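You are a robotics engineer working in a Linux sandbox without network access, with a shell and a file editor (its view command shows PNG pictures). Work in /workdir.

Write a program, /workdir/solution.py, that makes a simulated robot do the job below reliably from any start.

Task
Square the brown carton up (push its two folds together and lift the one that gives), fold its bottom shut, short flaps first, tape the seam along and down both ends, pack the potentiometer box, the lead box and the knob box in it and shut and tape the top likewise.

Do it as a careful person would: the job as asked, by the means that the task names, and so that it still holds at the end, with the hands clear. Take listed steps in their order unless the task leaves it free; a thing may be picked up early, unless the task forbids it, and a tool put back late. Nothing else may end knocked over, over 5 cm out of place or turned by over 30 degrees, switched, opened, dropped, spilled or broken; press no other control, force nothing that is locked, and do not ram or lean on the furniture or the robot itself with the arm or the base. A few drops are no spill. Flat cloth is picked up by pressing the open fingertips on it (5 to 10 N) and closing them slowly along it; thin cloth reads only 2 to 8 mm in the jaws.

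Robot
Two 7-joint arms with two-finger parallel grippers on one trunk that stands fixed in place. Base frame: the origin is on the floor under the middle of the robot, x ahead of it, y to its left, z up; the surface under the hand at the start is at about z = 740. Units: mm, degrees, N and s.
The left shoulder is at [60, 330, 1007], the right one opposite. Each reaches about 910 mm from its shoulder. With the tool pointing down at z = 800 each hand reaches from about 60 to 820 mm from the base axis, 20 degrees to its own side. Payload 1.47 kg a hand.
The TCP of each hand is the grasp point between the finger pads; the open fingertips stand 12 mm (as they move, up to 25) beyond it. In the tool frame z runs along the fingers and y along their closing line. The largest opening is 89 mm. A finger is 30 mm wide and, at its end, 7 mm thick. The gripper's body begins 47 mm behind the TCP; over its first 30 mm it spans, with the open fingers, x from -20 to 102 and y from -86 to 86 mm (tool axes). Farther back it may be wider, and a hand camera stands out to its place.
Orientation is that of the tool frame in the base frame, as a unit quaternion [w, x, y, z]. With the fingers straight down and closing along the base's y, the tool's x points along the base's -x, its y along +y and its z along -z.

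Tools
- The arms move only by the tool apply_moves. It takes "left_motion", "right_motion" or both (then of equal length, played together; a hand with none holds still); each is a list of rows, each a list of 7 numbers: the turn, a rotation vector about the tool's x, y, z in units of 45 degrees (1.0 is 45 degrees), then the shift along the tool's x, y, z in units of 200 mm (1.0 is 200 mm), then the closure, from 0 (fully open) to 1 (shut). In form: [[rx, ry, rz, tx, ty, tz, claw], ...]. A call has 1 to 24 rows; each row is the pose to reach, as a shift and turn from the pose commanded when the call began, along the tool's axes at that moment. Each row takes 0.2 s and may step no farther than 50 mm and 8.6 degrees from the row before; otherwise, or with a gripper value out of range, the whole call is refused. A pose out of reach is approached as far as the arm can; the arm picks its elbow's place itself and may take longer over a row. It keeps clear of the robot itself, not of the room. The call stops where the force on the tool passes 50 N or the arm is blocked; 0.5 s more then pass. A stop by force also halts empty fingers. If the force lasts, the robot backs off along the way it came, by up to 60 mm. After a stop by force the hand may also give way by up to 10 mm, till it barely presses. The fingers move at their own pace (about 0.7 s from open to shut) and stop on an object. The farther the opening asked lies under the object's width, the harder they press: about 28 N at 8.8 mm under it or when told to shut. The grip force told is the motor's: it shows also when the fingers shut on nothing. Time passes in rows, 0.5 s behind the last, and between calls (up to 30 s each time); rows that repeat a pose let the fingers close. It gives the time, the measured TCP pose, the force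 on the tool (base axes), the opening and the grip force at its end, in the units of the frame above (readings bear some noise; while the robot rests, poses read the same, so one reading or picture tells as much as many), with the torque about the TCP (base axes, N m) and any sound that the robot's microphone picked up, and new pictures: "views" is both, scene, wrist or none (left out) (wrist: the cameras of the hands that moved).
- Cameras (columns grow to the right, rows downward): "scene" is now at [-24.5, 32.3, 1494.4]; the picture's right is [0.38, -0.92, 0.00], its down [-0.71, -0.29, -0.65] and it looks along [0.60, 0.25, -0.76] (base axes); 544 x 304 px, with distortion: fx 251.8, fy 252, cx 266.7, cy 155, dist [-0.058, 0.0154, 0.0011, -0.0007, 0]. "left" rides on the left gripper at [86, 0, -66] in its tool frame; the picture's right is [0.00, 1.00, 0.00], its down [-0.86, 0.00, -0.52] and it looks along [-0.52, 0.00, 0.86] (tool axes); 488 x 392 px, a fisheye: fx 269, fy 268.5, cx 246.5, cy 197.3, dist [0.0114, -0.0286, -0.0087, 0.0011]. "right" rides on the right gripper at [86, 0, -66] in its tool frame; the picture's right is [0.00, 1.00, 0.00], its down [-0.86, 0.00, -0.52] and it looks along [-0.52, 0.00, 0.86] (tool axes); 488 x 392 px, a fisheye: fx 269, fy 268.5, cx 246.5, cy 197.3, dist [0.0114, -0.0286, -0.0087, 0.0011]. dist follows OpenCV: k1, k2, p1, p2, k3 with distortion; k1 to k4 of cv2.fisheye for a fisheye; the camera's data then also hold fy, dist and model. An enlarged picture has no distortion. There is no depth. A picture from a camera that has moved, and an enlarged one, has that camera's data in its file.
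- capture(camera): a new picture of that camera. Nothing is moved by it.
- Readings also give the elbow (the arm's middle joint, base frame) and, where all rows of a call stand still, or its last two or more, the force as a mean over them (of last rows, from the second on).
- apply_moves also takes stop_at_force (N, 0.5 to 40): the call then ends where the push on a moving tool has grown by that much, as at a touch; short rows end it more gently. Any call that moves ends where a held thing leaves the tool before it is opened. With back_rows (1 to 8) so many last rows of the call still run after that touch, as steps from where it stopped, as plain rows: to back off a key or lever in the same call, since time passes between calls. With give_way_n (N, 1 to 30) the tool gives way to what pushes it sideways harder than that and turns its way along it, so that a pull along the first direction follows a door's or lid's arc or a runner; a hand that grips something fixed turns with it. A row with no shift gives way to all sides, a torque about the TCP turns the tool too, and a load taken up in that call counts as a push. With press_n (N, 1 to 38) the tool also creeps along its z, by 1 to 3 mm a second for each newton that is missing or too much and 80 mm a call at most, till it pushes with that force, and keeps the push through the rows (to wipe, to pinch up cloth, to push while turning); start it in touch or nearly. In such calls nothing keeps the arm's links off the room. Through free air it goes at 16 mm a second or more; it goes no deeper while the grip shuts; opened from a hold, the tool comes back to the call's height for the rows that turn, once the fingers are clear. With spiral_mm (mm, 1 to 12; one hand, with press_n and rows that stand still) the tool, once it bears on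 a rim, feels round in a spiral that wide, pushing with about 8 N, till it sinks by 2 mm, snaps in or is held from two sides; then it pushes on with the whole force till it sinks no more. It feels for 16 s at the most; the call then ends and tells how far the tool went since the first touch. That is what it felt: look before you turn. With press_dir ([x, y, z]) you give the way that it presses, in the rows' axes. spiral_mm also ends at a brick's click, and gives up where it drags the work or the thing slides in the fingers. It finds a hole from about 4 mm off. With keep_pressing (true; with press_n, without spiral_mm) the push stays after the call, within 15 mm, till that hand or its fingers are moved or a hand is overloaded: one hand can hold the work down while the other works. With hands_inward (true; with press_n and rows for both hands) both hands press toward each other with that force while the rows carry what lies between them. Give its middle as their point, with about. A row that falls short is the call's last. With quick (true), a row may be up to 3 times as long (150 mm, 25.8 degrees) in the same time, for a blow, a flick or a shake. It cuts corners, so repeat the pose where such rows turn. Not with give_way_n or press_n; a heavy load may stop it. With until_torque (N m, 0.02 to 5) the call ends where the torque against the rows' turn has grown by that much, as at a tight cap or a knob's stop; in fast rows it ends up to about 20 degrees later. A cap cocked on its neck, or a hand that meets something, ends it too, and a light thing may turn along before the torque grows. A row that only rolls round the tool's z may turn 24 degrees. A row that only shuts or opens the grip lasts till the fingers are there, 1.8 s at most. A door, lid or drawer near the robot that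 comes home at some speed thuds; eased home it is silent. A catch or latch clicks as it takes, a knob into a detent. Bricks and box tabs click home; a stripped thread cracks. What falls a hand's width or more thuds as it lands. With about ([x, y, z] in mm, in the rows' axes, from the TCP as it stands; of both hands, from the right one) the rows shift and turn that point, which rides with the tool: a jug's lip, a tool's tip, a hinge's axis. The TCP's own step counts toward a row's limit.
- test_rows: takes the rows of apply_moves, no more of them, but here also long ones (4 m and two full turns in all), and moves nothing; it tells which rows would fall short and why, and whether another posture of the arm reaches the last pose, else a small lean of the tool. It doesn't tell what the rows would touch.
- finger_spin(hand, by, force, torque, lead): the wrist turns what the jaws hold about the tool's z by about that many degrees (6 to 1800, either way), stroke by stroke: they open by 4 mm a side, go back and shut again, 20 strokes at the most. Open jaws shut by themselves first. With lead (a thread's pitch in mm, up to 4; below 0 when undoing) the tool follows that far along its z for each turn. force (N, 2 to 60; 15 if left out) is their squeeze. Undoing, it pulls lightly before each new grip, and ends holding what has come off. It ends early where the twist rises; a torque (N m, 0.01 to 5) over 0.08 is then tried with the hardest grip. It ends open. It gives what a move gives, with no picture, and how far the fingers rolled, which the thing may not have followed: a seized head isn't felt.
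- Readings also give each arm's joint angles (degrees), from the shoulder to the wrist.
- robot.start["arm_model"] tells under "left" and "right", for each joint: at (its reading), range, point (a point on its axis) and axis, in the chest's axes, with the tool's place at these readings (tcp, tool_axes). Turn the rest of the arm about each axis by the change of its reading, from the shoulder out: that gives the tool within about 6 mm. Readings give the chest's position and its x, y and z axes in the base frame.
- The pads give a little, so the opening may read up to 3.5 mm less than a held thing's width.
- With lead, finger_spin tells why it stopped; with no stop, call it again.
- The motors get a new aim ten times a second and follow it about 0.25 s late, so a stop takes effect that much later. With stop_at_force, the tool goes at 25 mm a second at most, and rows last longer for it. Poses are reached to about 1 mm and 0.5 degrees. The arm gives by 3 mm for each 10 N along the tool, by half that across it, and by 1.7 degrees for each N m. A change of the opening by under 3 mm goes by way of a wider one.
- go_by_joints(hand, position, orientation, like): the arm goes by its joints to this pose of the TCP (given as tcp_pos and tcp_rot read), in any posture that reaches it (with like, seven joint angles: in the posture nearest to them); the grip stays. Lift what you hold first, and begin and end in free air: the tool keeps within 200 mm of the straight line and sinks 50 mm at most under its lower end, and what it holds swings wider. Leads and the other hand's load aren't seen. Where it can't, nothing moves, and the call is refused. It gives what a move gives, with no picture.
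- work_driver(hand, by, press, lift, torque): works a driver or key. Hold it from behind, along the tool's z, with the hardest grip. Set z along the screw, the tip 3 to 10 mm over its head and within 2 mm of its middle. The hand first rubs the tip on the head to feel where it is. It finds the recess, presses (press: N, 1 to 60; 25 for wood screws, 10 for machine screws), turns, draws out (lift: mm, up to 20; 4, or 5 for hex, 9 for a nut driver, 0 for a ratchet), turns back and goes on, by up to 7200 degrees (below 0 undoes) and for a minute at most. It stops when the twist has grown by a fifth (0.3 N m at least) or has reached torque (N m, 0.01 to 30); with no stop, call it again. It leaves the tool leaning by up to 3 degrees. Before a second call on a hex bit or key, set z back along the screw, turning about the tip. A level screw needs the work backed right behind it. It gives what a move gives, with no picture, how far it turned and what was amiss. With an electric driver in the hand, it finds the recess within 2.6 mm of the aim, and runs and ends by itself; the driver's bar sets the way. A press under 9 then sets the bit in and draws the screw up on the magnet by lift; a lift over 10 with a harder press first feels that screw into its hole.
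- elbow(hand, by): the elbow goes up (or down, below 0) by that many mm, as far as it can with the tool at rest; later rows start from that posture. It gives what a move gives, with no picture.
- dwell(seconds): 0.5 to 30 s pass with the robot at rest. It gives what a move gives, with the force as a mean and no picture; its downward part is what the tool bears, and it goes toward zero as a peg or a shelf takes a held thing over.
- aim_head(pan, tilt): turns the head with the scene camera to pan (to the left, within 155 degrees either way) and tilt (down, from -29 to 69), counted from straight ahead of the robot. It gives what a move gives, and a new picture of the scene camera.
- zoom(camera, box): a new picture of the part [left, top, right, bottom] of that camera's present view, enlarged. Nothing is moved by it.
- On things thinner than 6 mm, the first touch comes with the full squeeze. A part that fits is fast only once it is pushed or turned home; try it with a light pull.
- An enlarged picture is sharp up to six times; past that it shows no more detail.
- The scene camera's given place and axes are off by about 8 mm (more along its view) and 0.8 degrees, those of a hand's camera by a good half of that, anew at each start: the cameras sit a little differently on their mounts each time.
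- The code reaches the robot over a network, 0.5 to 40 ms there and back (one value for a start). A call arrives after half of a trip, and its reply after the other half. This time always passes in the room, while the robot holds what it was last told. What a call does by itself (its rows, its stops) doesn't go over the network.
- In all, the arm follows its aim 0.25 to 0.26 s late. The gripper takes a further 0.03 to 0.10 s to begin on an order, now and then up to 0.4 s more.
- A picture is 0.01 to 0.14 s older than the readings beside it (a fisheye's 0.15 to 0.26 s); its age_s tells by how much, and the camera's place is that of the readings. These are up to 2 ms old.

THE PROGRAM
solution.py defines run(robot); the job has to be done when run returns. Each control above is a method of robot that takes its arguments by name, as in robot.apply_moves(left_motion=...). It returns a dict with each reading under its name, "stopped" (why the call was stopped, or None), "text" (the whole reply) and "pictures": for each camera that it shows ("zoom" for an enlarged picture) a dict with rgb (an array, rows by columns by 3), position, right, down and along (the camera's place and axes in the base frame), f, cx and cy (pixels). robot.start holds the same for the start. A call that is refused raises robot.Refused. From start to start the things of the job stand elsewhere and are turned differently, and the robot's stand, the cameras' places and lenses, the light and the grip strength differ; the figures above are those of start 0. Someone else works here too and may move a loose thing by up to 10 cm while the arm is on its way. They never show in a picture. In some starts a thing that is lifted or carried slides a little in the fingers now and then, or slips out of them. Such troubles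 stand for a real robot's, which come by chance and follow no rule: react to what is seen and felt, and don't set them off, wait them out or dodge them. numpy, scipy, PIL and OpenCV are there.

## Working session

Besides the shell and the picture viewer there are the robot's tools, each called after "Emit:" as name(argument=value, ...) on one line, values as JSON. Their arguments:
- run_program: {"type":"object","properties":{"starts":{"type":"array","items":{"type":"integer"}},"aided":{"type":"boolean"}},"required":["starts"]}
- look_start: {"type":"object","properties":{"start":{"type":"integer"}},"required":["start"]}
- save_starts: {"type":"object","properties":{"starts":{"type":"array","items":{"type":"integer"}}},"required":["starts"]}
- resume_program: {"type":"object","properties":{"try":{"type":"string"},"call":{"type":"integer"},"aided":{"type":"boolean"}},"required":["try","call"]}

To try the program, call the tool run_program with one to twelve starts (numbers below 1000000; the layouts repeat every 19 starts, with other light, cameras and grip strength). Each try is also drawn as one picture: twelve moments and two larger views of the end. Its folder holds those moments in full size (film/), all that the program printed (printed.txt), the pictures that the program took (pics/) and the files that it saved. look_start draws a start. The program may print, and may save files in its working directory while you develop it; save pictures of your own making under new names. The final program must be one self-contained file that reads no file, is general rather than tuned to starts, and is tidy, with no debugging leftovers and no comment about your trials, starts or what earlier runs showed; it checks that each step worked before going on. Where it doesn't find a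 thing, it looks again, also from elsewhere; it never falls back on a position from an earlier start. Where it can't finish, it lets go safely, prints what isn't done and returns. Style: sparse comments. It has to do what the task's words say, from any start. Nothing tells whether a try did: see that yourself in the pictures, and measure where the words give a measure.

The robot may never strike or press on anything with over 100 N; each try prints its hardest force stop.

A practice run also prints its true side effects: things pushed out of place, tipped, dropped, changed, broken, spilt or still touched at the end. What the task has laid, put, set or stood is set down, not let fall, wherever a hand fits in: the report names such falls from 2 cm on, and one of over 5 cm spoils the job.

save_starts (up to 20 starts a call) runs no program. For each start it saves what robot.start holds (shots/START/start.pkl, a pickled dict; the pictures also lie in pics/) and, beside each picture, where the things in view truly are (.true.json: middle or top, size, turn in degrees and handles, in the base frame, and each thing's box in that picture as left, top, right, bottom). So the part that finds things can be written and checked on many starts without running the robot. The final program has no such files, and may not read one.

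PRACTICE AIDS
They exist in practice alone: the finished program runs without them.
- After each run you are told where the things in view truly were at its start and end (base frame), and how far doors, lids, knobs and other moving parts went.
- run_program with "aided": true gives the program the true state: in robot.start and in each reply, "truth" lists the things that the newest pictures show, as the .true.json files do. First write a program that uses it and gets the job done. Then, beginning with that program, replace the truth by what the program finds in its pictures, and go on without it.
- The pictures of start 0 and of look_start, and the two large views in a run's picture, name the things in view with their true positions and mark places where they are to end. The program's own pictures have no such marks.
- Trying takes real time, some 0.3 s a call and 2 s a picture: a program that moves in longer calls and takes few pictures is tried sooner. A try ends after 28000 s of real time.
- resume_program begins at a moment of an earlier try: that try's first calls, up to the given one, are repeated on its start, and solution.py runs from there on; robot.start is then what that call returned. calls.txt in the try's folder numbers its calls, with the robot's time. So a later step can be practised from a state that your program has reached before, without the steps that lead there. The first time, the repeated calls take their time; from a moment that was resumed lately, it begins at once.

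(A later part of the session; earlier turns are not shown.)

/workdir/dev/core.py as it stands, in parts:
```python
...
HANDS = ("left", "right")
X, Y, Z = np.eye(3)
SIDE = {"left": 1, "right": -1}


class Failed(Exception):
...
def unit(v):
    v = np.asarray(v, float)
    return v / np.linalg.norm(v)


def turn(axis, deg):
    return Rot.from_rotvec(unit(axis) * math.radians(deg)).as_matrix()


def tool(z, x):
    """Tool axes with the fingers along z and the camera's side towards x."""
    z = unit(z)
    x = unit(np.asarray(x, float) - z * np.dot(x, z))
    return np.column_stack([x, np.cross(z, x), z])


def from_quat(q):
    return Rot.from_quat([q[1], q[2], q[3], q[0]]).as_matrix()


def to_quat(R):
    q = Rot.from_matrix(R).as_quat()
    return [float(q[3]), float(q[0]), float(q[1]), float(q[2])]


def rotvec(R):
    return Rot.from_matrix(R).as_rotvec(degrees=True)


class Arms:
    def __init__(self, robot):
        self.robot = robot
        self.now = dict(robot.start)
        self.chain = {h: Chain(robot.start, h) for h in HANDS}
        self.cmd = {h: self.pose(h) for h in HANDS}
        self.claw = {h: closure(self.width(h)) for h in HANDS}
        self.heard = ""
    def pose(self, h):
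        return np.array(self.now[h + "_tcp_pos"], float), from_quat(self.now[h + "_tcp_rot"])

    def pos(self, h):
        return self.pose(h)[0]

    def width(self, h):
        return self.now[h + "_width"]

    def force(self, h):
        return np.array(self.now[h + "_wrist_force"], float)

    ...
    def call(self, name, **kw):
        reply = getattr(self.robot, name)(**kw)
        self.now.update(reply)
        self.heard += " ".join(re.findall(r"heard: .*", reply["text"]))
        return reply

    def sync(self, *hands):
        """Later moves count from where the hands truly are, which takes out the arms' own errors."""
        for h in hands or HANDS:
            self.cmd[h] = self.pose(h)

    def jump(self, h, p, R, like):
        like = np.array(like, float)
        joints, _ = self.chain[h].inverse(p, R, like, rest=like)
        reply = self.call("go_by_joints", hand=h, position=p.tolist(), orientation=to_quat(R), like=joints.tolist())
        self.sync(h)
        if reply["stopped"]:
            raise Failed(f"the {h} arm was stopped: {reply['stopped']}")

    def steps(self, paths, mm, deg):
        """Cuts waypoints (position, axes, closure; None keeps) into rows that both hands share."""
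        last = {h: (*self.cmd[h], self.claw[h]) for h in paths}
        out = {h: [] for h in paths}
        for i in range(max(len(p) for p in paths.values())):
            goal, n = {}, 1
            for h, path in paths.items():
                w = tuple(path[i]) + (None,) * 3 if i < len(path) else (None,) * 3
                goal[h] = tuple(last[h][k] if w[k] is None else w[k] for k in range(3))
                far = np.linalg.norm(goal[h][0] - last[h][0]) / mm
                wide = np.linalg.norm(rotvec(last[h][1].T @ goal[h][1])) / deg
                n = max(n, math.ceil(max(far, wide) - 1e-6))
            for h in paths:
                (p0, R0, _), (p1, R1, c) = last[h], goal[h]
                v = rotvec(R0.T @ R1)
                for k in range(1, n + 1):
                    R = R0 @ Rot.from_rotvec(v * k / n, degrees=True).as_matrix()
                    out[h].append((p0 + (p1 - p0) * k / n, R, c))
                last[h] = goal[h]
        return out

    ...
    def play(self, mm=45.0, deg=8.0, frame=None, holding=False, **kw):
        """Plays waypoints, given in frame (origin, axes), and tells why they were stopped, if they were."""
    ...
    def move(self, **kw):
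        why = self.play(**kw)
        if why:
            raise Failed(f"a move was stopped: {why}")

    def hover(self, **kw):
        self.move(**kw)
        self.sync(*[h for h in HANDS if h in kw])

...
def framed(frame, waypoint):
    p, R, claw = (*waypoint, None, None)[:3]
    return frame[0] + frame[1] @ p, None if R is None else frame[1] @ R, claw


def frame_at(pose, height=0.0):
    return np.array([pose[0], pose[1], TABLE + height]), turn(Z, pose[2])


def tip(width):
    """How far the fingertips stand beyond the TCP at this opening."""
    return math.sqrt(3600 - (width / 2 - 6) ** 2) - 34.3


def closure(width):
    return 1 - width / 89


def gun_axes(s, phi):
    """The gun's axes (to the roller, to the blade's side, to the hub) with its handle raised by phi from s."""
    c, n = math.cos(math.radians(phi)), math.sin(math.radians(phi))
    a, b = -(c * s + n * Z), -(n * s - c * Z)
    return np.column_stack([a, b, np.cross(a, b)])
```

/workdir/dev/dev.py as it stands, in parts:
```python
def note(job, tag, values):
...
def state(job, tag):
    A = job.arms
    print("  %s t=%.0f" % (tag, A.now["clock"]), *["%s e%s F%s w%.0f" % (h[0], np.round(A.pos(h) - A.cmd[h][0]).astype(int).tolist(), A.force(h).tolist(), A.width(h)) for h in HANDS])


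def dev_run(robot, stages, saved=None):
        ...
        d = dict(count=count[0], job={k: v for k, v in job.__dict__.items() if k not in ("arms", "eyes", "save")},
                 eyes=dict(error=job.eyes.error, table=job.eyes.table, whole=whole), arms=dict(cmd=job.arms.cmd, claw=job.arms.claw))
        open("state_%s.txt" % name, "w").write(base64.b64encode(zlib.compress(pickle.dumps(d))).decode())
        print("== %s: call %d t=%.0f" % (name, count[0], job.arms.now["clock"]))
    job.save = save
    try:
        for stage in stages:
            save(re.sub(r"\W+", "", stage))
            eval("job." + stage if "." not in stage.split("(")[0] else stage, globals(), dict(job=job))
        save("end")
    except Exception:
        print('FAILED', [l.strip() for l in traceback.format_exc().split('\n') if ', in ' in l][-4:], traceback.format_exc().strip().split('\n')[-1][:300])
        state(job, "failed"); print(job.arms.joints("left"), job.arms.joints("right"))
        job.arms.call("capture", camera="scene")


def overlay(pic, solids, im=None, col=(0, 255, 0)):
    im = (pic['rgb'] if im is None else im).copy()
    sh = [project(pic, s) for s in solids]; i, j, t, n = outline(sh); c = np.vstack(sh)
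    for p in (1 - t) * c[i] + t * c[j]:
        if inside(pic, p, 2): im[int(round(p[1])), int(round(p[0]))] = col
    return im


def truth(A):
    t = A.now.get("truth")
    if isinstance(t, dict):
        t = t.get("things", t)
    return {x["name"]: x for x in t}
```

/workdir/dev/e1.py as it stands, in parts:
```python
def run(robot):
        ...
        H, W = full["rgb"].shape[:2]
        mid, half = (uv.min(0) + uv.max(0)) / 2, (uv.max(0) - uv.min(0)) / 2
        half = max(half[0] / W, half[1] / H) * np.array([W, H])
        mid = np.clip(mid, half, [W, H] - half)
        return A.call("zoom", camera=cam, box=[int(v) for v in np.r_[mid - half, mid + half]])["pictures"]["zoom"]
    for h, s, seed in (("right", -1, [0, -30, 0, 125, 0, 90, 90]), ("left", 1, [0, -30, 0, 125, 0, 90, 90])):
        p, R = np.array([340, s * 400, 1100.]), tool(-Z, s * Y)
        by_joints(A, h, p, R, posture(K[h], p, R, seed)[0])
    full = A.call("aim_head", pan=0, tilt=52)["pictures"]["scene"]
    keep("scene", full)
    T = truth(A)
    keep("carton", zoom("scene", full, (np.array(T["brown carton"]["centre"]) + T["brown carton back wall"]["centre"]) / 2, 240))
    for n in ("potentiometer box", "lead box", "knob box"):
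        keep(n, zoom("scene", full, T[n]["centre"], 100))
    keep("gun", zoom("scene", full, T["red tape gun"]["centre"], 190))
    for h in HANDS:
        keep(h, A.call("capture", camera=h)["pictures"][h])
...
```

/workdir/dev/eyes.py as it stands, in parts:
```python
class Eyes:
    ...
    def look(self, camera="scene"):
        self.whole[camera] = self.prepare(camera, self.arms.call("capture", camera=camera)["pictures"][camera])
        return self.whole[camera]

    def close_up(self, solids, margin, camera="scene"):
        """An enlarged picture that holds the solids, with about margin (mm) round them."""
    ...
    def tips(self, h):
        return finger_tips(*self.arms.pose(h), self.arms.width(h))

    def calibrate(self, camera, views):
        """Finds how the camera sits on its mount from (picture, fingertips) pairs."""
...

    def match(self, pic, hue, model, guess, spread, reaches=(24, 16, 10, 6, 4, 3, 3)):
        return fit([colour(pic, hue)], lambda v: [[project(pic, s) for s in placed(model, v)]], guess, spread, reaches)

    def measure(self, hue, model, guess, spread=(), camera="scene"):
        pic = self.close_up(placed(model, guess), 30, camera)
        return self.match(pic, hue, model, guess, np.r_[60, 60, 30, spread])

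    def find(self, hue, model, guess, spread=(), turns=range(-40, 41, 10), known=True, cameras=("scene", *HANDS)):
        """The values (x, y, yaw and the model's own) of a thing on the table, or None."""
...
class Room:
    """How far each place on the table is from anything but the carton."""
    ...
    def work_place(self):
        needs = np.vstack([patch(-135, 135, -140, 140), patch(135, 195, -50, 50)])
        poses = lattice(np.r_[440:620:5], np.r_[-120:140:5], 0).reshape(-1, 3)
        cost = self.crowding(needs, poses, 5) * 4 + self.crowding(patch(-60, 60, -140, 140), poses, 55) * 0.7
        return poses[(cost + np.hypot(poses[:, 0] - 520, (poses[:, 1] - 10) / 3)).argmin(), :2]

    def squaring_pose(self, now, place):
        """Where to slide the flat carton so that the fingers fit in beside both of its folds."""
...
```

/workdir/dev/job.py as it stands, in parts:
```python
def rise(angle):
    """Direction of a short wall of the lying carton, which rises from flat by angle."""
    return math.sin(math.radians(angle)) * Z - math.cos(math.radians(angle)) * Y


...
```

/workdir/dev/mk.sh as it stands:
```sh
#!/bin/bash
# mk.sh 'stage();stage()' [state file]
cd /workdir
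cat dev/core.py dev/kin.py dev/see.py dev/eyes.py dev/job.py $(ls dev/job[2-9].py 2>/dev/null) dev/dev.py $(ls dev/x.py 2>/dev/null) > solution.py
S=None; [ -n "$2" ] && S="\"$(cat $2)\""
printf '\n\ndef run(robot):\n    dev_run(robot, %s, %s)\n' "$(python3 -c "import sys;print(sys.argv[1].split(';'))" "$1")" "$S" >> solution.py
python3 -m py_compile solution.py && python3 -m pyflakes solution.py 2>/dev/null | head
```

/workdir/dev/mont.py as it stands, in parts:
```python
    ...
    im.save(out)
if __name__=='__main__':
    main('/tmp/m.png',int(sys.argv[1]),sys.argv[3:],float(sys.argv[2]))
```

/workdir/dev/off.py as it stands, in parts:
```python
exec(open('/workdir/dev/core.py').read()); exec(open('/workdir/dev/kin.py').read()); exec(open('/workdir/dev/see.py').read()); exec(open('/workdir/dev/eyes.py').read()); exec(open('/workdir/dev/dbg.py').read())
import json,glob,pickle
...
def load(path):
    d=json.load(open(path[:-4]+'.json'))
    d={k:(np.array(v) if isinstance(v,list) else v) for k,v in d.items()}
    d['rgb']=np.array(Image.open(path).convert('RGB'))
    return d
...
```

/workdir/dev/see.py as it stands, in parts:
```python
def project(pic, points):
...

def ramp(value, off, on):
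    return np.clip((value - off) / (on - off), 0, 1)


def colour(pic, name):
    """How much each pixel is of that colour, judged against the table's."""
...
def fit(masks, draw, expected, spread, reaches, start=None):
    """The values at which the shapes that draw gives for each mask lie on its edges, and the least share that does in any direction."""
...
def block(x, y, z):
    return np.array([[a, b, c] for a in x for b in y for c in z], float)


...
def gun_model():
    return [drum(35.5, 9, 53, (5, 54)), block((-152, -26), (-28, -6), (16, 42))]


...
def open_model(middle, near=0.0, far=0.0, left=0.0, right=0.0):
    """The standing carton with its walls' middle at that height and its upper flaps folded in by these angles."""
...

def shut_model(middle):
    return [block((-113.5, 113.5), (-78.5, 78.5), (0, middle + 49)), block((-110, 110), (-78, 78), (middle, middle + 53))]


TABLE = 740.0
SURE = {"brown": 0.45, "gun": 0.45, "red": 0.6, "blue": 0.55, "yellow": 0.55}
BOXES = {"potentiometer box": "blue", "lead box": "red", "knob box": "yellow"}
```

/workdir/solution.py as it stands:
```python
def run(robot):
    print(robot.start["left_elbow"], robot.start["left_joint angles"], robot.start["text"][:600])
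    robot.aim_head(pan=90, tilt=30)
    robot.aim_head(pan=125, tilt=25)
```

View /tmp/m.png

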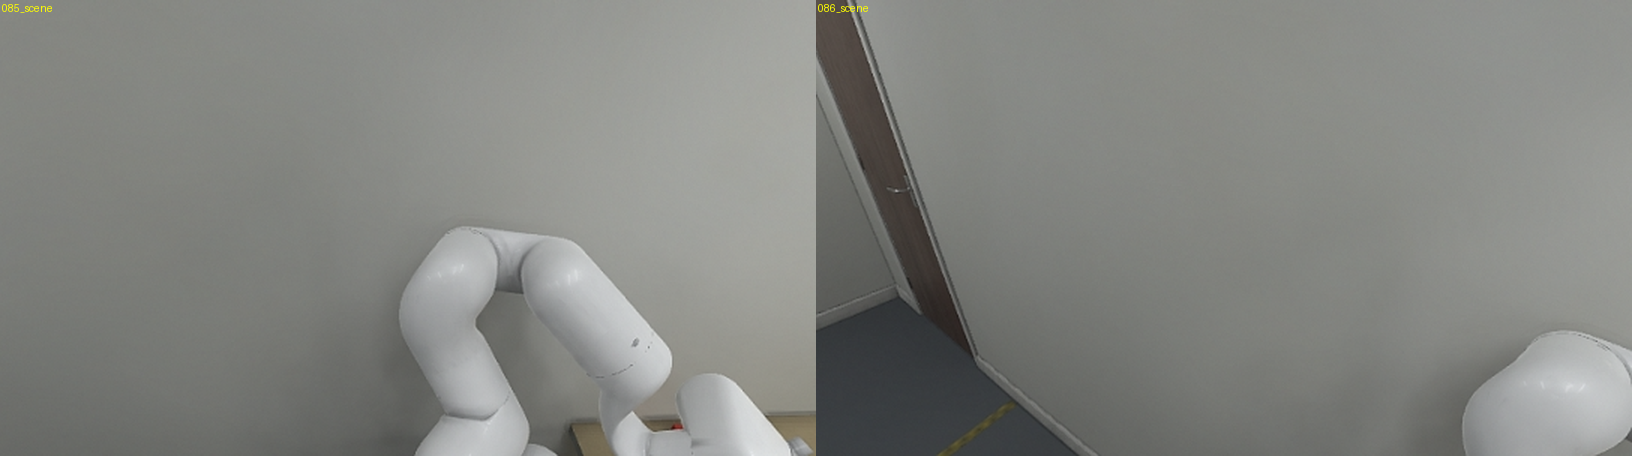

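```bash
cd /workdir
cat > dev/x.py <<'E'


def exp(job):
    A = job.arms
    A.sync()
    job.carton = np.array([449.7, 60, -0.4])
    F = frame_at(job.carton)
    H, claw = turn(X, 15) @ tool(-Z, X), closure(60)
    def hook(a, down, y=0.0):
        return np.array([0, y - 109, 3 - down]) + 150 * rise(a) - H @ [0, 30, tip(60)], H, claw
    def ang(tag):
        A.call("capture", camera="scene"); note(job, "carton " + tag, [])
    start = 78
    A.hover(frame=F, right=[hook(start, -120, -12), hook(start, -30, -12)])
    for dwell in (20, 0):
        A.move(frame=F, right=[hook(start, 6, -10), hook(start, 8), hook(88, 17)], mm=5)
        A.play(frame=F, right=[hook(a, 19) for a in np.linspace(90, 134, 12)], stop_at_force=25)
        state(job, "peak"); ang("peak")
        if dwell:
            A.call("dwell", seconds=dwell); state(job, "dwelt")
        A.move(frame=F, right=[hook(a, 12) for a in np.linspace(130, 90, 8)] + [hook(90, 12)] * 2, mm=12)
        state(job, "back"); ang("back")
        A.move(frame=F, right=[hook(90, -40)], mm=12)
        ang("free")
        A.call("dwell", seconds=10)
        ang("later")
        start = 85
        A.move(frame=F, right=[hook(start, -30, -12)])
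E
dev/mk.sh 'exp(job)' runs/041_start0/state_square.txt; sed -i 's/eval("job." + stage if "." not in stage.split("(")\[0\] else stage, globals(), dict(job=job))/eval(stage if "(job" in stage else "job." + stage, globals(), dict(job=job))/' dev/dev.py; dev/mk.sh 'exp(job)' runs/041_start0/state_square.txt
python3 - <<'E'
import pickle,numpy as np
np.set_printoptions(precision=0,suppress=True,linewidth=200)
for s in range(19):
    st=pickle.load(open(f'/workdir/shots/{s}/start.pkl','rb'))
    print(s,np.array(st['left_tcp_pos']),np.array(st['left_joint angles']),np.array(st['left_elbow']),'|',np.array(st['right_tcp_pos']),np.array(st['right_joint angles']))
E
```

```text
0 [315. 417. 975.] [-50. -46.  25. 150.  18.  74. 143.] [ -38.  180. 1242.] | [462. -22. 988.] [  20.    7.   18.  106.   -2.   68. -141.]
1 [ 451.  305. 1034.] [-55. -28.  48. 122.  20.  78. 165.] [  31.  220. 1282.] | [462. -18. 980.] [  21.    7.   18.  106.   -2.   67. -140.]
2 [386. 486. 976.] [-74. -29.  42. 136.  21.  68. 136.] [  62.  215. 1281.] | [ 390.   41. 1072.] [  44.    3.    5.   96.   -0.   81. -131.]
3 [ 448.  350. 1019.] [-32. -19.  25. 126.   8.  72. 170.] [  24.  283. 1296.] | [ 463.    4. 1003.] [  30.    9.   11.  100.   -2.   71. -139.]
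4 [344. 463. 974.] [-60. -37.  30. 144.  18.  70. 138.] [  15.  196. 1269.] | [ 454.   89. 1046.] [  42.   20.    6.   78.   -2.   82. -132.]
5 [ 384.  372. 1082.] [-55. -38.  33. 125.  20.  88. 152.] [   2.  195. 1267.] | [ 458.  -70. 1030.] [  29.   -1.    4.  107.    0.   73. -147.]
6 [ 403.  351. 1074.] [-63. -40.  41. 123.  25.  89. 151.] [  18.  173. 1259.] | [ 390.  -38. 1054.] [  37.   -8.    4.  111.    0.   77. -139.]
7 [ 287.  363. 1044.] [-42. -56.  21. 143.  17.  91. 150.] [ -84.  172. 1215.] | [ 534.  -22. 1025.] [   8.   20.   31.   85.  -10.   78. -140.]
8 [304. 349. 997.] [-55. -61.  34. 148.  29.  88. 142.] [ -53.  120. 1188.] | [461.  37. 988.] [  35.   14.    9.   97.   -2.   70. -136.]
9 [532. 385. 980.] [ -8.   1.   1. 114.   0.  65. 173.] [ 117.  338. 1301.] | [ 457.  -74. 1022.] [  28.   -1.    5.  109.    0.   72. -147.]
10 [ 401.  357. 1059.] [-29. -29.  19. 127.   9.  80. 166.] [ -13.  267. 1288.] | [ 450. -109.  993.] [  28.   -5.    2.  118.    0.   67. -151.]
11 [ 381.  347. 1083.] [-44. -36.  28. 125.  16.  87. 159.] [ -23.  215. 1270.] | [ 458.  -67. 1021.] [  28.   -0.    5.  108.    0.   72. -146.]
12 [ 400.  500. 1048.] [-75. -26.  40. 122.  17.  79. 138.] [  66.  232. 1290.] | [ 492.   -4. 1045.] [  22.   13.   18.   89.   -4.   79. -140.]
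13 [421. 388. 975.] [-79. -43.  57. 134.  36.  76. 139.] [  67.  147. 1238.] | [ 463.  -10. 1036.] [  26.    7.   13.   97.   -2.   76. -140.]
14 [ 408.  495. 1058.] [-70. -24.  37. 120.  14.  80. 141.] [  59.  244. 1291.] | [ 461.   43. 1045.] [  38.   14.    6.   87.   -2.   79. -136.]
15 [ 399.  374. 1083.] [-45. -31.  28. 123.  14.  85. 158.] [  -0.  235. 1283.] | [ 461.  -42. 1006.] [  24.    3.   12.  107.   -1.   70. -144.]
16 [ 446.  293. 1034.] [  26.  -18.  -18.  124.   -6.   74. -169.] [  26.  363. 1302.] | [ 514.  -20. 1032.] [  15.   15.   23.   88.   -6.   78. -142.]
17 [ 392.  456. 1082.] [-34. -24.  10. 121.   4.  83. 155.] [   4.  282. 1295.] | [ 463.  -12. 1047.] [  26.    7.   14.   96.   -2.   78. -140.]
18 [345. 309. 998.] [-54. -56.  41. 143.  33.  86. 149.] [ -42.  129. 1205.] | [ 461.  -45. 1016.] [  27.    3.    9.  106.   -0.   72. -144.]
```

Emit:
resume_program(try="041_start0", call=60, aided=true)

```text
start 0: the program ran to its end; ended at 159 s after 22 calls; force stops 0; side effects: none; picture: runs/043_start0/film.png
truly, at the start (base frame, mm): brown carton middle [515.0, 99.0, 742.0], turned -76.0 degrees; potentiometer box middle [518.0, 340.0, 760.0], turned -14.0 degrees; brown carton inside top [472.0, 89.0, 818.0], turned -76.0 degrees; lead box middle [495.0, 498.0, 760.0], turned 79.0 degrees; knob box middle [719.0, 398.0, 760.0], turned -140.0 degrees; brown carton back bottom flap middle [464.0, -67.0, 751.0], turned to 0.0 degrees (shut 90.0, open 0.0); brown carton back wall middle [551.0, -47.0, 751.0], turned to 178.0 degrees (shut 90.0, open 0.0); brown carton front bottom flap middle [429.0, 78.0, 742.0], turned to 0.0 degrees (shut 90.0, open 0.0); brown carton left bottom flap middle [425.0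, 113.0, 748.0], turned to 0.0 degrees (shut 90.0, open 0.0); brown carton left wall middle [507.0, 133.0, 748.0], turned to 2.0 degrees (shut 90.0, open 0.0); brown carton back top flap middle [637.0, -26.0, 751.0], turned to 0.0 degrees (shut 90.0, open 0.0); brown carton front top flap middle [602.0, 120.0, 742.0], turned to 0.0 degrees (shut 90.0, open 0.0); red tape gun middle [521.0, -255.0, 769.0], turned 25.0 degrees; brown carton left top flap middle [590.0, 153.0, 748.0], turned to 0.0 degrees (shut 90.0, open 0.0); carton leaflet middle [835.0, -7.0, 873.0], turned -97.0 degrees
truly, at the end (base frame, mm): brown carton middle [453.0, 79.0, 742.0], turned -90.0 degrees; potentiometer box middle [566.0, 298.0, 760.0], turned -12.0 degrees; brown carton inside top [408.0, 79.0, 818.0], turned -90.0 degrees; lead box middle [495.0, 498.0, 760.0], turned 79.0 degrees; knob box middle [719.0, 398.0, 760.0], turned -140.0 degrees; brown carton right wall middle [453.0, -30.0, 819.0], turned to 92.7 degrees (shut 90.0, open 0.0); brown carton back wall middle [453.0, 86.0, 895.0], turned to 87.3 degrees (shut 90.0, open 0.0); brown carton right bottom flap middle [368.0, -29.0, 818.0], turned to 0.0 degrees (shut 90.0, open 0.0); brown carton right top flap middle [538.0, -30.0, 818.0], turned to 0.0 degrees (shut 90.0, open 0.0); brown carton back bottom flap middle [364.0, 86.0, 895.0], turned to 0.0 degrees (shut 90.0, open 0.0); brown carton back top flap middle [542.0, 86.0, 895.0], turned to 0.0 degrees (shut 90.0, open 0.0); brown carton front bottom flap middle [364.0, 79.0, 742.0], turned to 0.1 degrees (shut 90.0, open 0.0); brown carton front top flap middle [542.0, 79.0, 742.0], turned to 0.4 degrees (shut 90.0, open 0.0); brown carton left wall middle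 [453.0, 194.0, 819.0], turned to 92.7 degrees (shut 90.0, open 0.0); red tape gun middle [521.0, -255.0, 769.0], turned 25.0 degrees; brown carton left bottom flap middle [368.0, 194.0, 819.0], turned to -0.0 degrees (shut 90.0, open 0.0)
truly, parts that move: brown carton back bottom flap turns from 90 (shut) to 0 (open) degrees: 0 at the start, 0 to 0 on the way, 0 at the end; brown carton back wall turns from 90 (shut) to 0 (open) degrees: 178 at the start, 45 to 178 on the way, 87.3 at the end; brown carton front bottom flap turns from 90 (shut) to 0 (open) degrees: 0 at the start, 0 to 0.1 on the way, 0.1 at the end; brown carton left bottom flap turns from 90 (shut) to 0 (open) degrees: 0 at the start, 0 to 0 on the way, -0 at the end; brown carton left wall turns from 90 (shut) to 0 (open) degrees: 2 at the start, 2 to 135 on the way, 92.7 at the end; brown carton back top flap turns from 90 (shut) to 0 (open) degrees: 0 at the start, 0 to 0 on the way, 0 at the end; brown carton front top flap turns from 90 (shut) to 0 (open) degrees: 0 at the start, 0 to 0.4 on the way, 0.4 at the end; brown carton left top flap turns from 90 (shut) to 0 (open) degrees: 0 at the start, 0 to 0 on the way, -0 at the end
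== expjob: call 21 t=83
  peak t=96 l e[0, 0, 0] F[0.0, -1.0, -0.5] w89 r e[0, -1, 6] F[0.6, -2.4, 4.4] w60
carton peak [] true [453.  126.5 796.5] front [453.  73.] yaw -90.0 bw=45 fbf=0 ftf=0 lw=135 rw=135 [0.00]
  dwelt t=117 l e[0, 0, 0] F[-0.5, 0.4, 0.0] w89 r e[0, -1, 5] F[-0.6, -1.3, 5.2] w61
  back t=121 l e[0, 0, 0] F[-0.2, 0.1, 0.3] w89 r e[-2, 0, 2] F[0.5, 0.4, -0.6] w60
carton back [] true [453.   80.5 818.5] front [453.  77.] yaw -90.0 bw=88 fbf=0 ftf=0 lw=92 rw=92 [0.00]
carton free [] true [453.   80.5 818.5] front [453.  77.] yaw -90.0 bw=88 fbf=0 ftf=0 lw=92 rw=92 [0.00]
carton later [] true [453.   80.5 818.5] front [453.  77.] yaw -90.0 bw=88 fbf=0 ftf=0 lw=92 rw=92 [0.00]
  peak t=142 l e[0, 0, 0] F[0.2, 0.1, 0.1] w89 r e[-1, 1, 5] F[-0.2, -0.6, 3.6] w61
carton peak [] true [453.  132.  796.5] front [453.  79.] yaw -90.0 bw=45 fbf=0 ftf=0 lw=135 rw=135 [0.00]
  back t=146 l e[0, 0, 0] F[0.2, 0.6, -1.1] w89 r e[-3, 0, 2] F[0.1, 0.8, 0.3] w60
carton back [] true [453.   82.5 818.5] front [453.  79.] yaw -90.0 bw=87 fbf=0 ftf=0 lw=93 rw=93 [0.00]
carton free [] true [453.   82.5 818.5] front [453.  79.] yaw -90.0 bw=87 fbf=0 ftf=0 lw=93 rw=93 [0.00]
carton later [] true [453.   82.5 818.5] front [453.  79.] yaw -90.0 bw=87 fbf=0 ftf=0 lw=93 rw=93 [0.00]
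== end: call 43 t=159
```

```bash
cd /workdir; rm dev/x.py
cat > dev/kin.py <<'E'


class Chain:
    """One arm's kinematics in the base frame."""

    def __init__(self, start, h):
        m = start["arm_model"][h]
        o, C = np.array(start["chest position"], float), np.array(start["chest axes"], float).T
        self.side = SIDE[h]
        self.at = np.array(m["at"], float)
        self.lo, self.hi = np.array(m["range"], float).T
        self.point = np.array(m["point"]) @ C.T + o
        self.axis = np.array([unit(C @ a) for a in np.array(m["axis"], float)])
        self.tcp = C @ np.array(m["tcp"]) + o
        self.axes = Rot.from_matrix(C @ np.array(m["tool_axes"]).T).as_matrix()

    def forward(self, q):
        R, t = np.eye(3), np.zeros(3)
        points, axes = [], []
        turns = Rot.from_rotvec(self.axis * np.radians(q - self.at)[:, None]).as_matrix()
        for p, a, Q in zip(self.point, self.axis, turns):
            points.append(R @ p + t)
            axes.append(R @ a)
            t = R @ (p - Q @ p) + t
            R = R @ Q
        return R @ self.tcp + t, R @ self.axes, np.array(points), np.array(axes)

    def inverse(self, p, R, q, rounds=40, free=np.ones(7)):
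        """The least change of the free joints that reaches the pose, and by how much it misses."""
        q = np.array(q, float)
        for left in range(rounds, -1, -1):
            p1, R1, points, axes = self.forward(q)
            e = np.r_[(p - p1) / 300, np.radians(rotvec(R @ R1.T))]
            if np.linalg.norm(e) < 2e-3 or not left:
                break
            J = np.r_[np.cross(axes, p1 - points).T / 300, axes.T] * free
            dq = np.degrees(J.T @ np.linalg.solve(J @ J.T + 3e-4 * np.eye(6), e))
            q = np.clip(q + dq * min(1, 15 / (np.abs(dq).max() + 1e-9)), self.lo + 1, self.hi - 1)
        return q, 300 * np.linalg.norm(e)

    def upright(self, p, R, first):
        """The posture for a pose with the fingers about down and the first joint at that angle."""
        out = p - self.point[0]
        bearing = math.degrees(math.atan2(-self.side * out[1], out[0]))
        roll = wrapped(math.degrees(math.atan2(self.side * R[1, 0], R[0, 0])) + bearing)
        return self.inverse(p, R, [first, 20, bearing - first, 110, 0, 80, roll], free=np.r_[0, np.ones(6)])

    def strain(self, q, wall):
        """How near a posture is to the joints' ends, to the mast and to the wall on the left."""
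        _, _, points, axes = self.forward(q)
        elbow, wrist = points[3], points[4]
        leftmost = max(elbow[1] + 100 * abs(axes[3, 1]) + 55, wrist[1] + 80)
        mast = min(np.hypot(*(elbow + (wrist - elbow) * t)[:2]) for t in (0, 0.3, 0.6))
        return (4 * max(leftmost - wall, 0) + 2 * max(170 - mast, 0) + 0.25 * max(1250 - elbow[2], 0)
                + 3 * max(12 - np.minimum(q - self.lo, self.hi - q).min(), 0))

    def plan(self, poses):
        """The cost and the posture for the first pose from which the arm follows the others best."""
        wall = max(WALL, max(p[1] for p, *_ in poses) + 75)
        options = []
        for first in range(30, 151, 15) if self.side > 0 else range(-15, 76, 15):
            start, miss = self.upright(*poses[0][:2], first)
            if miss > 2 or self.side > 0 and start[1] < 5:
                continue
            q, worst, travel = start, 0.0, 0.0
            for p, R, _ in poses:
                new, miss = self.inverse(p, R, q, 4)
                worst = max(worst, self.strain(new, wall) + 20 * miss + 2 * max(np.abs(new - q).max() - 22, 0))
                travel, q = travel + np.linalg.norm(new - q), new
            options.append((worst + 0.03 * travel, start))
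        return min(options, key=lambda option: option[0], default=(np.inf, None))
E
python3 - <<'E'
import re
s=open('/workdir/dev/core.py').read()
s=s.replace('''SIDE = {"left": 1, "right": -1}
''','''SIDE = {"left": 1, "right": -1}
TABLE, HIGH, WALL = 740.0, 1080.0, 455.0
''')
s=s.replace('''def rotvec(R):
    return Rot.from_matrix(R).as_rotvec(degrees=True)
''','''def rotvec(R):
    return Rot.from_matrix(R).as_rotvec(degrees=True)


def wrapped(angle, period=360):
    return (angle + period / 2) % period - period / 2


def ramp(value, off, on):
    return np.clip((value - off) / (on - off), 0, 1)
''')
old=s[s.index('    def jump('):s.index('    def steps(')]
new='''    def jump(self, h, p, R, joints):
        reply = self.call("go_by_joints", hand=h, position=p.tolist(), orientation=to_quat(R), like=[float(v) for v in joints])
        self.sync(h)
        if reply["stopped"]:
            raise Failed(f"the {h} arm was stopped: {reply['stopped']}")

    def plan(self, h, path):
        """The cost of a path, and the pose over its start and the posture there that suit it best."""
        top = overhead(path[0])
        poses = self.steps({h: [top, *path, overhead(path[-1])]}, 40, 10, {h: (*top, 0.0)})[h]
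        cost, joints = self.chain[h].plan(poses)
        return cost, (*top, joints)

    def enter(self, frame=None, **paths):
        """Takes the hands to high over their paths' starts, with the elbows set for these paths."""
        for h, path in paths.items():
            cost, goal = self.plan(h, [framed(frame, w) for w in path] if frame else path)
            if cost > 400:
                raise Failed(f"the {h} hand can't reach its work")
            self.jump(h, *goal)

'''
s=s.replace(old,new)
s=s.replace("def steps(self, paths, mm, deg):","def steps(self, paths, mm, deg, last=None):")
s=s.replace("last = {h: (*self.cmd[h], self.claw[h]) for h in paths}","last = last or {h: (*self.cmd[h], self.claw[h]) for h in paths}")
s=s.replace("n = max(n, math.ceil(max(far, wide) - 1e-6))","n = max(n, math.ceil(max(far, wide) - 1e-6))")
s=s.replace('''def frame_at(''','''def overhead(waypoint):
    p, R = waypoint[:2]
    return np.array([np.clip(p[0], 380, 580), min(p[1], 330), max(p[2], HIGH)]), tool(-Z, R[:, 0])


def frame_at(''')
open('/workdir/dev/core.py','w').write(s)
s=open('/workdir/dev/see.py').read()
s=s.replace('''def ramp(value, off, on):
    return np.clip((value - off) / (on - off), 0, 1)


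''','').replace("TABLE = 740.0\n","")
open('/workdir/dev/see.py','w').write(s)
E
python3 - <<'E'
exec(open('/workdir/dev/off.py').read())
np.set_printoptions(precision=1,suppress=True,linewidth=150)
st=pickle.load(open('/workdir/shots/17/start.pkl','rb'))
import time
for h in HANDS:
    K=Chain(st,h); s=SIDE[h]
    for p,x in (([450,270*s,1220],s*Y),([430,130*s,1150],s*Y),([500,0,1080],X),([500,0,1080],-s*Y)):
        for first in (15,45,90,135):
            t=time.time(); q,m=K.upright(np.array(p,float),tool(-Z,x),first)
            _,_,pts,ax=K.forward(q)
            print(h,p,first,q,'%.1f'%m,pts[3],'left %.0f'%(pts[3,1]+100*abs(ax[3,1])+55),'%.0f'%K.strain(q,455),'%.0fms'%((time.time()-t)*1e3))
E
```

```text
left [450, 270, 1220] 15 [ 15.   -8.8  -5.3  84.   -0.8 104.8  99.5] 0.0 [  67.7  332.9 1304.5] left 486 126 2ms
left [450, 270, 1220] 45 [ 45.  -10.4 -30.3  83.9  -5.4 105.  103.7] 0.0 [  72.6  354.7 1303.4] left 506 203 2ms
left [450, 270, 1220] 90 [ 90.  -23.5 -57.5  82.9 -20.8 109.  117.7] 0.0 [ 104.1  420.9 1287. ] left 553 393 2ms
left [450, 270, 1220] 135 [ 135.    13.1 -136.6   83.8    9.3  105.6   90.2] 0.2 [  64.6  283.9 1301. ] left 438 0 1ms
left [430, 130, 1150] 15 [ 15.   -9.2  11.8  96.6   1.9  92.5 116.7] 0.1 [  60.6  318.7 1304.5] left 463 32 2ms
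left [430, 130, 1150] 45 [ 45.   -9.4 -14.6  96.6  -2.4  92.5 120.5] 0.1 [  70.9  337.6 1304.4] left 479 95 2ms
left [430, 130, 1150] 90 [ 90.  -16.  -50.9  96.2 -12.3  93.9 129.4] 0.0 [ 100.5  378.8 1297.8] left 508 213 2ms
left [430, 130, 1150] 135 [ 135.    21.1 -122.3   95.9   17.8   95.5  102.6] 0.2 [  35.1  242.7 1290.5] left 391 0 1ms
left [500, 0, 1080] 15 [15.  16.5 27.1 79.4 -7.4 85.9 41.7] 0.2 [ 177.1  273.8 1274.8] left 404 0 1ms
left [500, 0, 1080] 45 [ 45.   15.2 -10.   79.5   2.6  85.5  35.2] 0.2 [ 155.7  246.9 1276.2] left 383 0 1ms
left [500, 0, 1080] 90 [ 90.   37.7 -82.1  77.3  37.5  95.2  13.9] 0.3 [ 111.8  145.  1234.3] left 278 4 2ms
left [500, 0, 1080] 135 [135.  -18.2 -87.9  87.8 -22.2  74.2  52.9] 141.3 [ 160.3  356.4 1285.9] left 476 84 9ms
left [500, 0, 1080] 15 [ 15.   16.5  27.1  79.4  -7.4  85.9 -48.3] 0.2 [ 177.1  273.8 1274.8] left 404 0 1ms
left [500, 0, 1080] 45 [ 45.   15.2 -10.   79.5   2.6  85.5 -54.8] 0.2 [ 155.7  246.9 1276.2] left 383 0 1ms
left [500, 0, 1080] 90 [ 90.   37.8 -82.1  77.3  37.5  95.2 -76.1] 0.3 [ 111.8  144.9 1234.3] left 278 4 1ms
left [500, 0, 1080] 135 [135.  -18.2 -87.9  87.8 -22.2  74.2 -37.1] 141.3 [ 160.3  356.4 1285.9] left 476 84 7ms
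right [450, -270, 1220] 15 [ 15.   -8.8  -5.3  84.   -0.8 104.8  99.5] 0.0 [  67.7 -333.  1304.5] left -179 0 2ms
right [450, -270, 1220] 45 [ 45.  -10.4 -30.3  83.9  -5.4 105.1 103.7] 0.0 [  72.5 -354.7 1303.3] left -204 0 2ms
right [450, -270, 1220] 90 [ 90.  -23.5 -57.5  83.  -20.8 109.  117.8] 0.1 [ 104.1 -421.  1286.9] left -289 0 2ms
right [450, -270, 1220] 135 [ 135.    13.1 -136.6   83.8    9.3  105.6   90.2] 0.2 [  64.6 -283.7 1301. ] left -130 0 1ms
right [430, -130, 1150] 15 [ 15.   -9.2  11.8  96.6   1.9  92.5 116.7] 0.1 [  60.5 -318.7 1304.4] left -174 0 1ms
right [430, -130, 1150] 45 [ 45.   -9.4 -14.6  96.6  -2.4  92.5 120.5] 0.1 [  70.8 -337.7 1304.3] left -197 0 2ms
right [430, -130, 1150] 90 [ 90.  -16.  -50.9  96.2 -12.4  93.9 129.4] 0.0 [ 100.5 -378.9 1297.8] left -249 0 2ms
right [430, -130, 1150] 135 [ 135.    21.2 -122.4   95.9   17.8   95.5  102.6] 0.2 [  35.  -242.5 1290.4] left -94 0 1ms
right [500, 0, 1080] 15 [15.  16.5 27.1 79.4 -7.4 85.9 41.7] 0.2 [ 177.2 -273.8 1274.7] left -144 0 1ms
right [500, 0, 1080] 45 [ 45.   15.2 -10.   79.5   2.6  85.5  35.2] 0.2 [ 155.8 -246.9 1276.2] left -110 0 1ms
right [500, 0, 1080] 90 [ 90.   37.8 -82.1  77.3  37.5  95.2  13.9] 0.3 [ 111.8 -144.9 1234.2] left -12 4 2ms
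right [500, 0, 1080] 135 [135.  -18.2 -87.9  87.8 -22.3  74.2  52.9] 141.3 [ 160.4 -356.3 1285.9] left -237 0 9ms
right [500, 0, 1080] 15 [ 15.   16.5  27.1  79.4  -7.4  85.9 -48.3] 0.2 [ 177.1 -273.8 1274.7] left -144 0 1ms
right [500, 0, 1080] 45 [ 45.   15.2  -9.9  79.5   2.6  85.5 -54.8] 0.2 [ 155.8 -246.9 1276.2] left -110 0 1ms
right [500, 0, 1080] 90 [ 90.   37.7 -82.   77.3  37.4  95.2 -76. ] 0.3 [ 111.8 -145.2 1234.5] left -12 4 2ms
right [500, 0, 1080] 135 [135.  -18.2 -87.9  87.8 -22.3  74.2 -37.1] 141.4 [ 160.3 -356.3 1285.9] left -237 0 9ms
```

```bash
cd /workdir; cp dev/job.py dev/old/job_v2.py
cat > dev/job.py <<'E'


def rise(angle):
    """Direction of a short wall of the lying carton, which rises from flat by angle."""
    return math.sin(math.radians(angle)) * Z - math.cos(math.radians(angle)) * Y


def side_grip(point, n, d, width=60, lean=26):
    """Pose that lays the edges of both fingertips on a wall with outward normal n, coming along d."""
    R = tool(math.cos(math.radians(lean)) * d - math.sin(math.radians(lean)) * n, n)
    return point - R @ [-15, 0, tip(width)], R, closure(width)


def leaning(side, out, along=np.zeros(3)):
    """Fingers down with the camera towards side, the hand leaning that way by out degrees."""
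    return tool(-Z - math.tan(math.radians(out)) * side - along, side)


def on_flap(hinge, n, angle, r, R, off=0.0):
    """Pose of a shut hand whose tip bears, from the side n, on a flap that is folded away by angle."""
    a = math.radians(angle)
    e, m = math.cos(a) * Z - math.sin(a) * n, math.sin(a) * Z + math.cos(a) * n
    return hinge + r * e + (off + 1.75 + np.abs(m @ R) @ [15, 7, 0]) * m - tip(0) * R[:, 2], R, 1.0


def on_tips(point, R, width):
    """Pose with the middle between the fingertips over point and their lowest edge at its height."""
    return point + (np.abs(R[2]) @ [15, width / 2 + 7, 0]) * Z - tip(width) * R[:, 2], R, closure(width)


def moved(waypoint, by):
    return (waypoint[0] + by, *waypoint[1:])


def both(*poses):
    return {h: [pose[h] for pose in poses] for h in HANDS}


def alike(a, b, within):
    return np.abs(np.subtract(a, b)[:3] * [1, 1, 2]).max() < within


OUTWARD = {h: tool(-Z, s * Y) for h, s in SIDE.items()}
READY = {h: np.array([450, 270 * s, 1220.0]) for h, s in SIDE.items()}
ON_FLAPS, ON_END, ON_BOTTOM = 126.0, 113.7, 53.0


class Job:
    def __init__(self, robot):
        self.arms = Arms(robot)
        self.eyes = Eyes(self.arms)
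        self.carton = self.shape = self.place = self.gun = self.held = None

    def stand_back(self, *hands):
        A = self.arms
        hands = [h for h in hands or HANDS if np.linalg.norm(A.pos(h) - READY[h]) > 20]
        if hands:
            A.move(**{h: [(*overhead(A.cmd[h]), 0.0)] for h in hands})
        for h in hands:
            A.jump_upright(h, READY[h], OUTWARD[h], 135 if h == "left" else 15)

    def see(self, what, hue, model, guess, spread=(), **kw):
        values = self.eyes.find(hue, model, guess, spread, **kw)
        if values is None:
            raise Failed(f"the {what} can't be seen as expected")
        note(self, what, values)
        return values

    def see_carton(self, model, angles=(), spread=25, **kw):
        """Measures the carton's place and the model's angles, and gives these."""
        values = self.see("carton", "brown", model, np.r_[self.carton, angles], [spread] * len(angles), **kw)
        self.carton, self.shape = values[:3], model(*values[3:])
        return values[3:]

    def unmoved(self, hue, model, pose, cameras):
        for camera in cameras:
            values, share = self.eyes.measure(hue, model, pose, camera=camera)
            note(self, "unmoved? %s %.2f" % (camera, share), values - pose)
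            if share > 0.25 and alike(values, pose, 6 if camera == "scene" else 10):
                return True
        return False

    def approach(self, paths, height=0.0):
        """Takes the hands to the second waypoints of paths by the carton, anew if it is moved meanwhile; gives its frame."""
        A, steady = self.arms, False
        for _ in range(4):
            before, F = self.carton, frame_at(self.carton, height)
            A.enter(frame=F, **paths)
            A.hover(frame=F, **{h: path[:2] for h, path in paths.items()})
            if steady or self.unmoved("brown", lambda: self.shape, before, ("scene", *paths)):
                return F
            A.move(frame=F, **{h: path[:1] for h, path in paths.items()})
            self.stand_back(*paths)
            self.see_carton(lambda: self.shape)
            steady = alike(before, self.carton, 5)
        raise Failed("the carton doesn't stay in its place")

    def survey(self):
        A, E = self.arms, self.eyes
        A.jump_upright("right", READY["right"], OUTWARD["right"], 15)
        # the left elbow swings over with the hand well inward, clear of the wall
        for first in (-45, 135):
            A.jump_upright("left", np.array([420, 90, 1150.0]), OUTWARD["left"], first)
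        self.stand_back()
        A.call("aim_head", pan=0, tilt=52)
        for camera in ("scene", *HANDS):
            E.look(camera)
        for shift in (0, 50, -40):
            spots = {"left": ([440, 130, 890], [400, 75, 1000]), "right": ([420, -250, 880], [380, -75, 1000])}
            shown = {h: [(p + shift * X, tool([0.3, -s, -0.9], [0.7, s, 0]), 0.0) for p in spots[h]] for h, s in SIDE.items()}
            A.enter(**shown)
            views = []
            for k in range(2):
                A.move(**{h: [shown[h][k]] * 3 for h in HANDS})
                views += [(E.close_up(E.tips(h), 40), E.tips(h)) for h in HANDS]
            A.move(**{h: [(np.array([500, 190 * s, 980.0]), OUTWARD[h])] * 3 for h, s in SIDE.items()})
            for h in HANDS:
                E.calibrate(h, [(E.look(h), E.tips(h))])
            self.stand_back()
            if E.calibrate("scene", views):
                break
        else:
            raise Failed("the head's camera doesn't show the fingers")
        note(self, "cameras", np.r_[E.error["scene"], E.error["left"], E.error["right"]])
        self.carton = (480, 0, 0)
        self.see_carton(flat_model, turns=range(-80, 91, 5), known=False)
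        self.gun = self.see("tape gun", "gun", gun_model, (520, -350, 0), turns=range(-180, 180, 10), known=False)
        self.place = Room(E.look()).work_place()
        note(self, "place", self.place)

    def make_room(self):
        """Slides the flat carton under the fingertips till there is room beside its folds."""
        A = self.arms
        for _ in range(2):
            goal = Room(self.eyes.look()).squaring_pose(self.carton, self.place)
            if np.allclose(goal, self.carton):
                return
            note(self, "slide to", goal)

            def over(height):
                return {h: on_tips([0, 125 * s, 11 + height], OUTWARD[h], 60) for h, s in SIDE.items()}
            F = self.approach(both(over(125), over(45)))
            A.move(frame=F, **both(over(5)), mm=12)
            depth = -1.5
            while depth < 9 and min(A.force(h)[2] for h in HANDS) < 5:
                depth += 1.5
                A.move(frame=F, **both(*[over(-depth)] * 3))
            state(self, "pressed")
            way = [frame_at(self.carton + (goal - self.carton) * t) for t in np.linspace(0, 1, 6)]
            A.move(**{h: [framed(step, w) for step in way] for h, w in over(-depth).items()}, mm=10, deg=2.5)
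            state(self, "slid")
            A.shift(40 * Z, *HANDS)
            self.stand_back()
            self.carton = goal
            self.see_carton(flat_model)

    def pop_open(self):
        """Pushes the folds together and lifts the right one, which gives."""
        A = self.arms
        corner, claw = np.array([-15, 0, tip(70)]), closure(70)

        def left(y, z, lean=4):
            R = turn(X, -lean) @ OUTWARD["left"]
            return np.array([0, y, z]) - R @ corner, R, claw

        def right(point):
            R = turn(X, -6) @ OUTWARD["right"]
            return point - R @ corner, R, claw
        F = self.approach({"left": [left(193, 160), left(193, 75), left(189, 9, 14)], "right": [right([0, -193, z]) for z in (160, 75, 0)]})
        A.hover(frame=F, left=[left(193, 15)], right=[right([0, -193, 13.5])], mm=15, stop_at_force=12)
        A.move(frame=F, left=[left(193, 3), left(189, 3)], right=[right([0, -193, 1.5]), right([0, -173, 1.5])], mm=4)
        state(self, "pushed")
        A.move(frame=F, right=[right([0, y, z]) for y, z in ((-173, 21.5), (-149, 21.5), (-169, 31.5))], mm=4)
        state(self, "popped")
        hinge = np.array([0, -32, -6])
        angles = np.linspace(20, 75, 12)
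        A.move(frame=F, right=[right(hinge + 144 * rise(a)) for a in angles],
               left=[left(189, np.interp(a, [20, 75], [3, 9]), np.interp(a, [20, 75], [4, 14])) for a in angles])
        state(self, "75")
        A.move(frame=F, right=[right(hinge + 150 * rise(a)) for a in (65, 55, 45, 40)] + [right(hinge + 150 * rise(40) + [0, -30, 40])])
        A.move(frame=F, left=[left(197, 12, 14), left(197, 100, 14)])
        self.carton = np.r_[framed(F, ([0, 77, 0],))[0][:2], self.carton[2]]

    def overfold(self, start, seconds):
        """Hooks the upper right fold and holds the walls well past square, since they spring back."""
        A = self.arms
        H, slide = turn(X, 15) @ tool(-Z, X), 80 if start < 45 else 0

        def slid(a):
            return -slide * ramp(a, 42, 86) * Y

        def hook(a, down, y=0.0):
            return np.array([0, y - 109, 3 - down]) + 150 * rise(a) + slid(a) - H @ [0, 30, tip(60)], H, closure(60)

        def stop(a, off=0.0, up=0.0):
            R = turn(X, -np.interp(a, [50, 88], [14, 25])) @ OUTWARD["left"]
            return np.array([0, 112 + off, np.interp(a, [50, 88], [9, 26]) + up]) + slid(a) - R @ [-15, 0, tip(70)], R, closure(70)
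        if start < 70:
            F = self.approach({"left": [stop(20, 8, 140), stop(20, 8, 40), stop(88)],
                               "right": [hook(start, -140, -16), hook(start, -45, -16), hook(88, 8), hook(134, 19)]})
            A.move(frame=F, left=[stop(20, 8), stop(20, 2)], right=[hook(start, 9, -14)], mm=10)
            angles = np.linspace(start, 88, 16)
            A.move(frame=F, left=[stop(a) for a in angles], right=[hook(a, 8, np.interp(a, [30, 60], [9, 3])) for a in angles])
            state(self, "88")
            A.move(frame=F, right=[hook(88, 17)], mm=3)
            A.move(frame=F, left=[stop(88, 25, 40), stop(88, 120, 220)])
            self.stand_back("left")
        else:
            F = self.approach({"right": [hook(start, -120, -12), hook(start, -30, -12), hook(134, 19)]})
            A.move(frame=F, right=[hook(start, 6, -10), hook(start, 8), hook(88, 17)], mm=5)
        state(self, "press")
        A.play(frame=F, right=[hook(a, 19) for a in np.linspace(90, 134, 12)], stop_at_force=25)
        A.call("dwell", seconds=seconds)
        state(self, "peak")
        A.move(frame=F, right=[hook(a, 12) for a in np.linspace(130, 88, 8)] + [hook(88, 12), hook(88, -40)], mm=12)
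        self.carton = np.r_[framed(F, (slid(90),))[0][:2], self.carton[2]]

    def square(self):
        angle = 0.0
        for _ in range(6):
            if angle < 12:
                self.make_room()
                self.pop_open()
                expected = 25
            else:
                self.overfold(angle, 20 if angle < 80 else 10)
                expected = 88
            self.stand_back()
            angle, = self.see_carton(tube_model, [expected])
            if abs(angle - 88.5) < 4.5:
                return
            if angle < 12:
                self.carton = np.r_[framed(frame_at(self.carton), ([0, -74, 0],))[0][:2], self.carton[2]]
                self.see_carton(flat_model)
        raise Failed("the carton doesn't stay square")

    def carry(self, height, n, half, d, path):
        """Squeezes the carton at that height between the walls that face n (in its frame), and takes it
        through the (grip's middle, turn) waypoints that path gives for its frame onto the table."""
        A = self.arms

        def grips(gap, at=np.zeros(3), Q=np.eye(3)):
            return {h: side_grip(at + Q @ n * s * (half + gap), Q @ n * s, Q @ d) for h, s in SIDE.items()}

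        def squeeze():
            return (A.force("left") - A.force("right")) @ F[1] @ n / 2
        F = frame_at(self.carton, height)
        ahead = [grips(0, F[1].T @ (at - F[0]), F[1].T @ Q) for at, Q in path(*F)[::3]]
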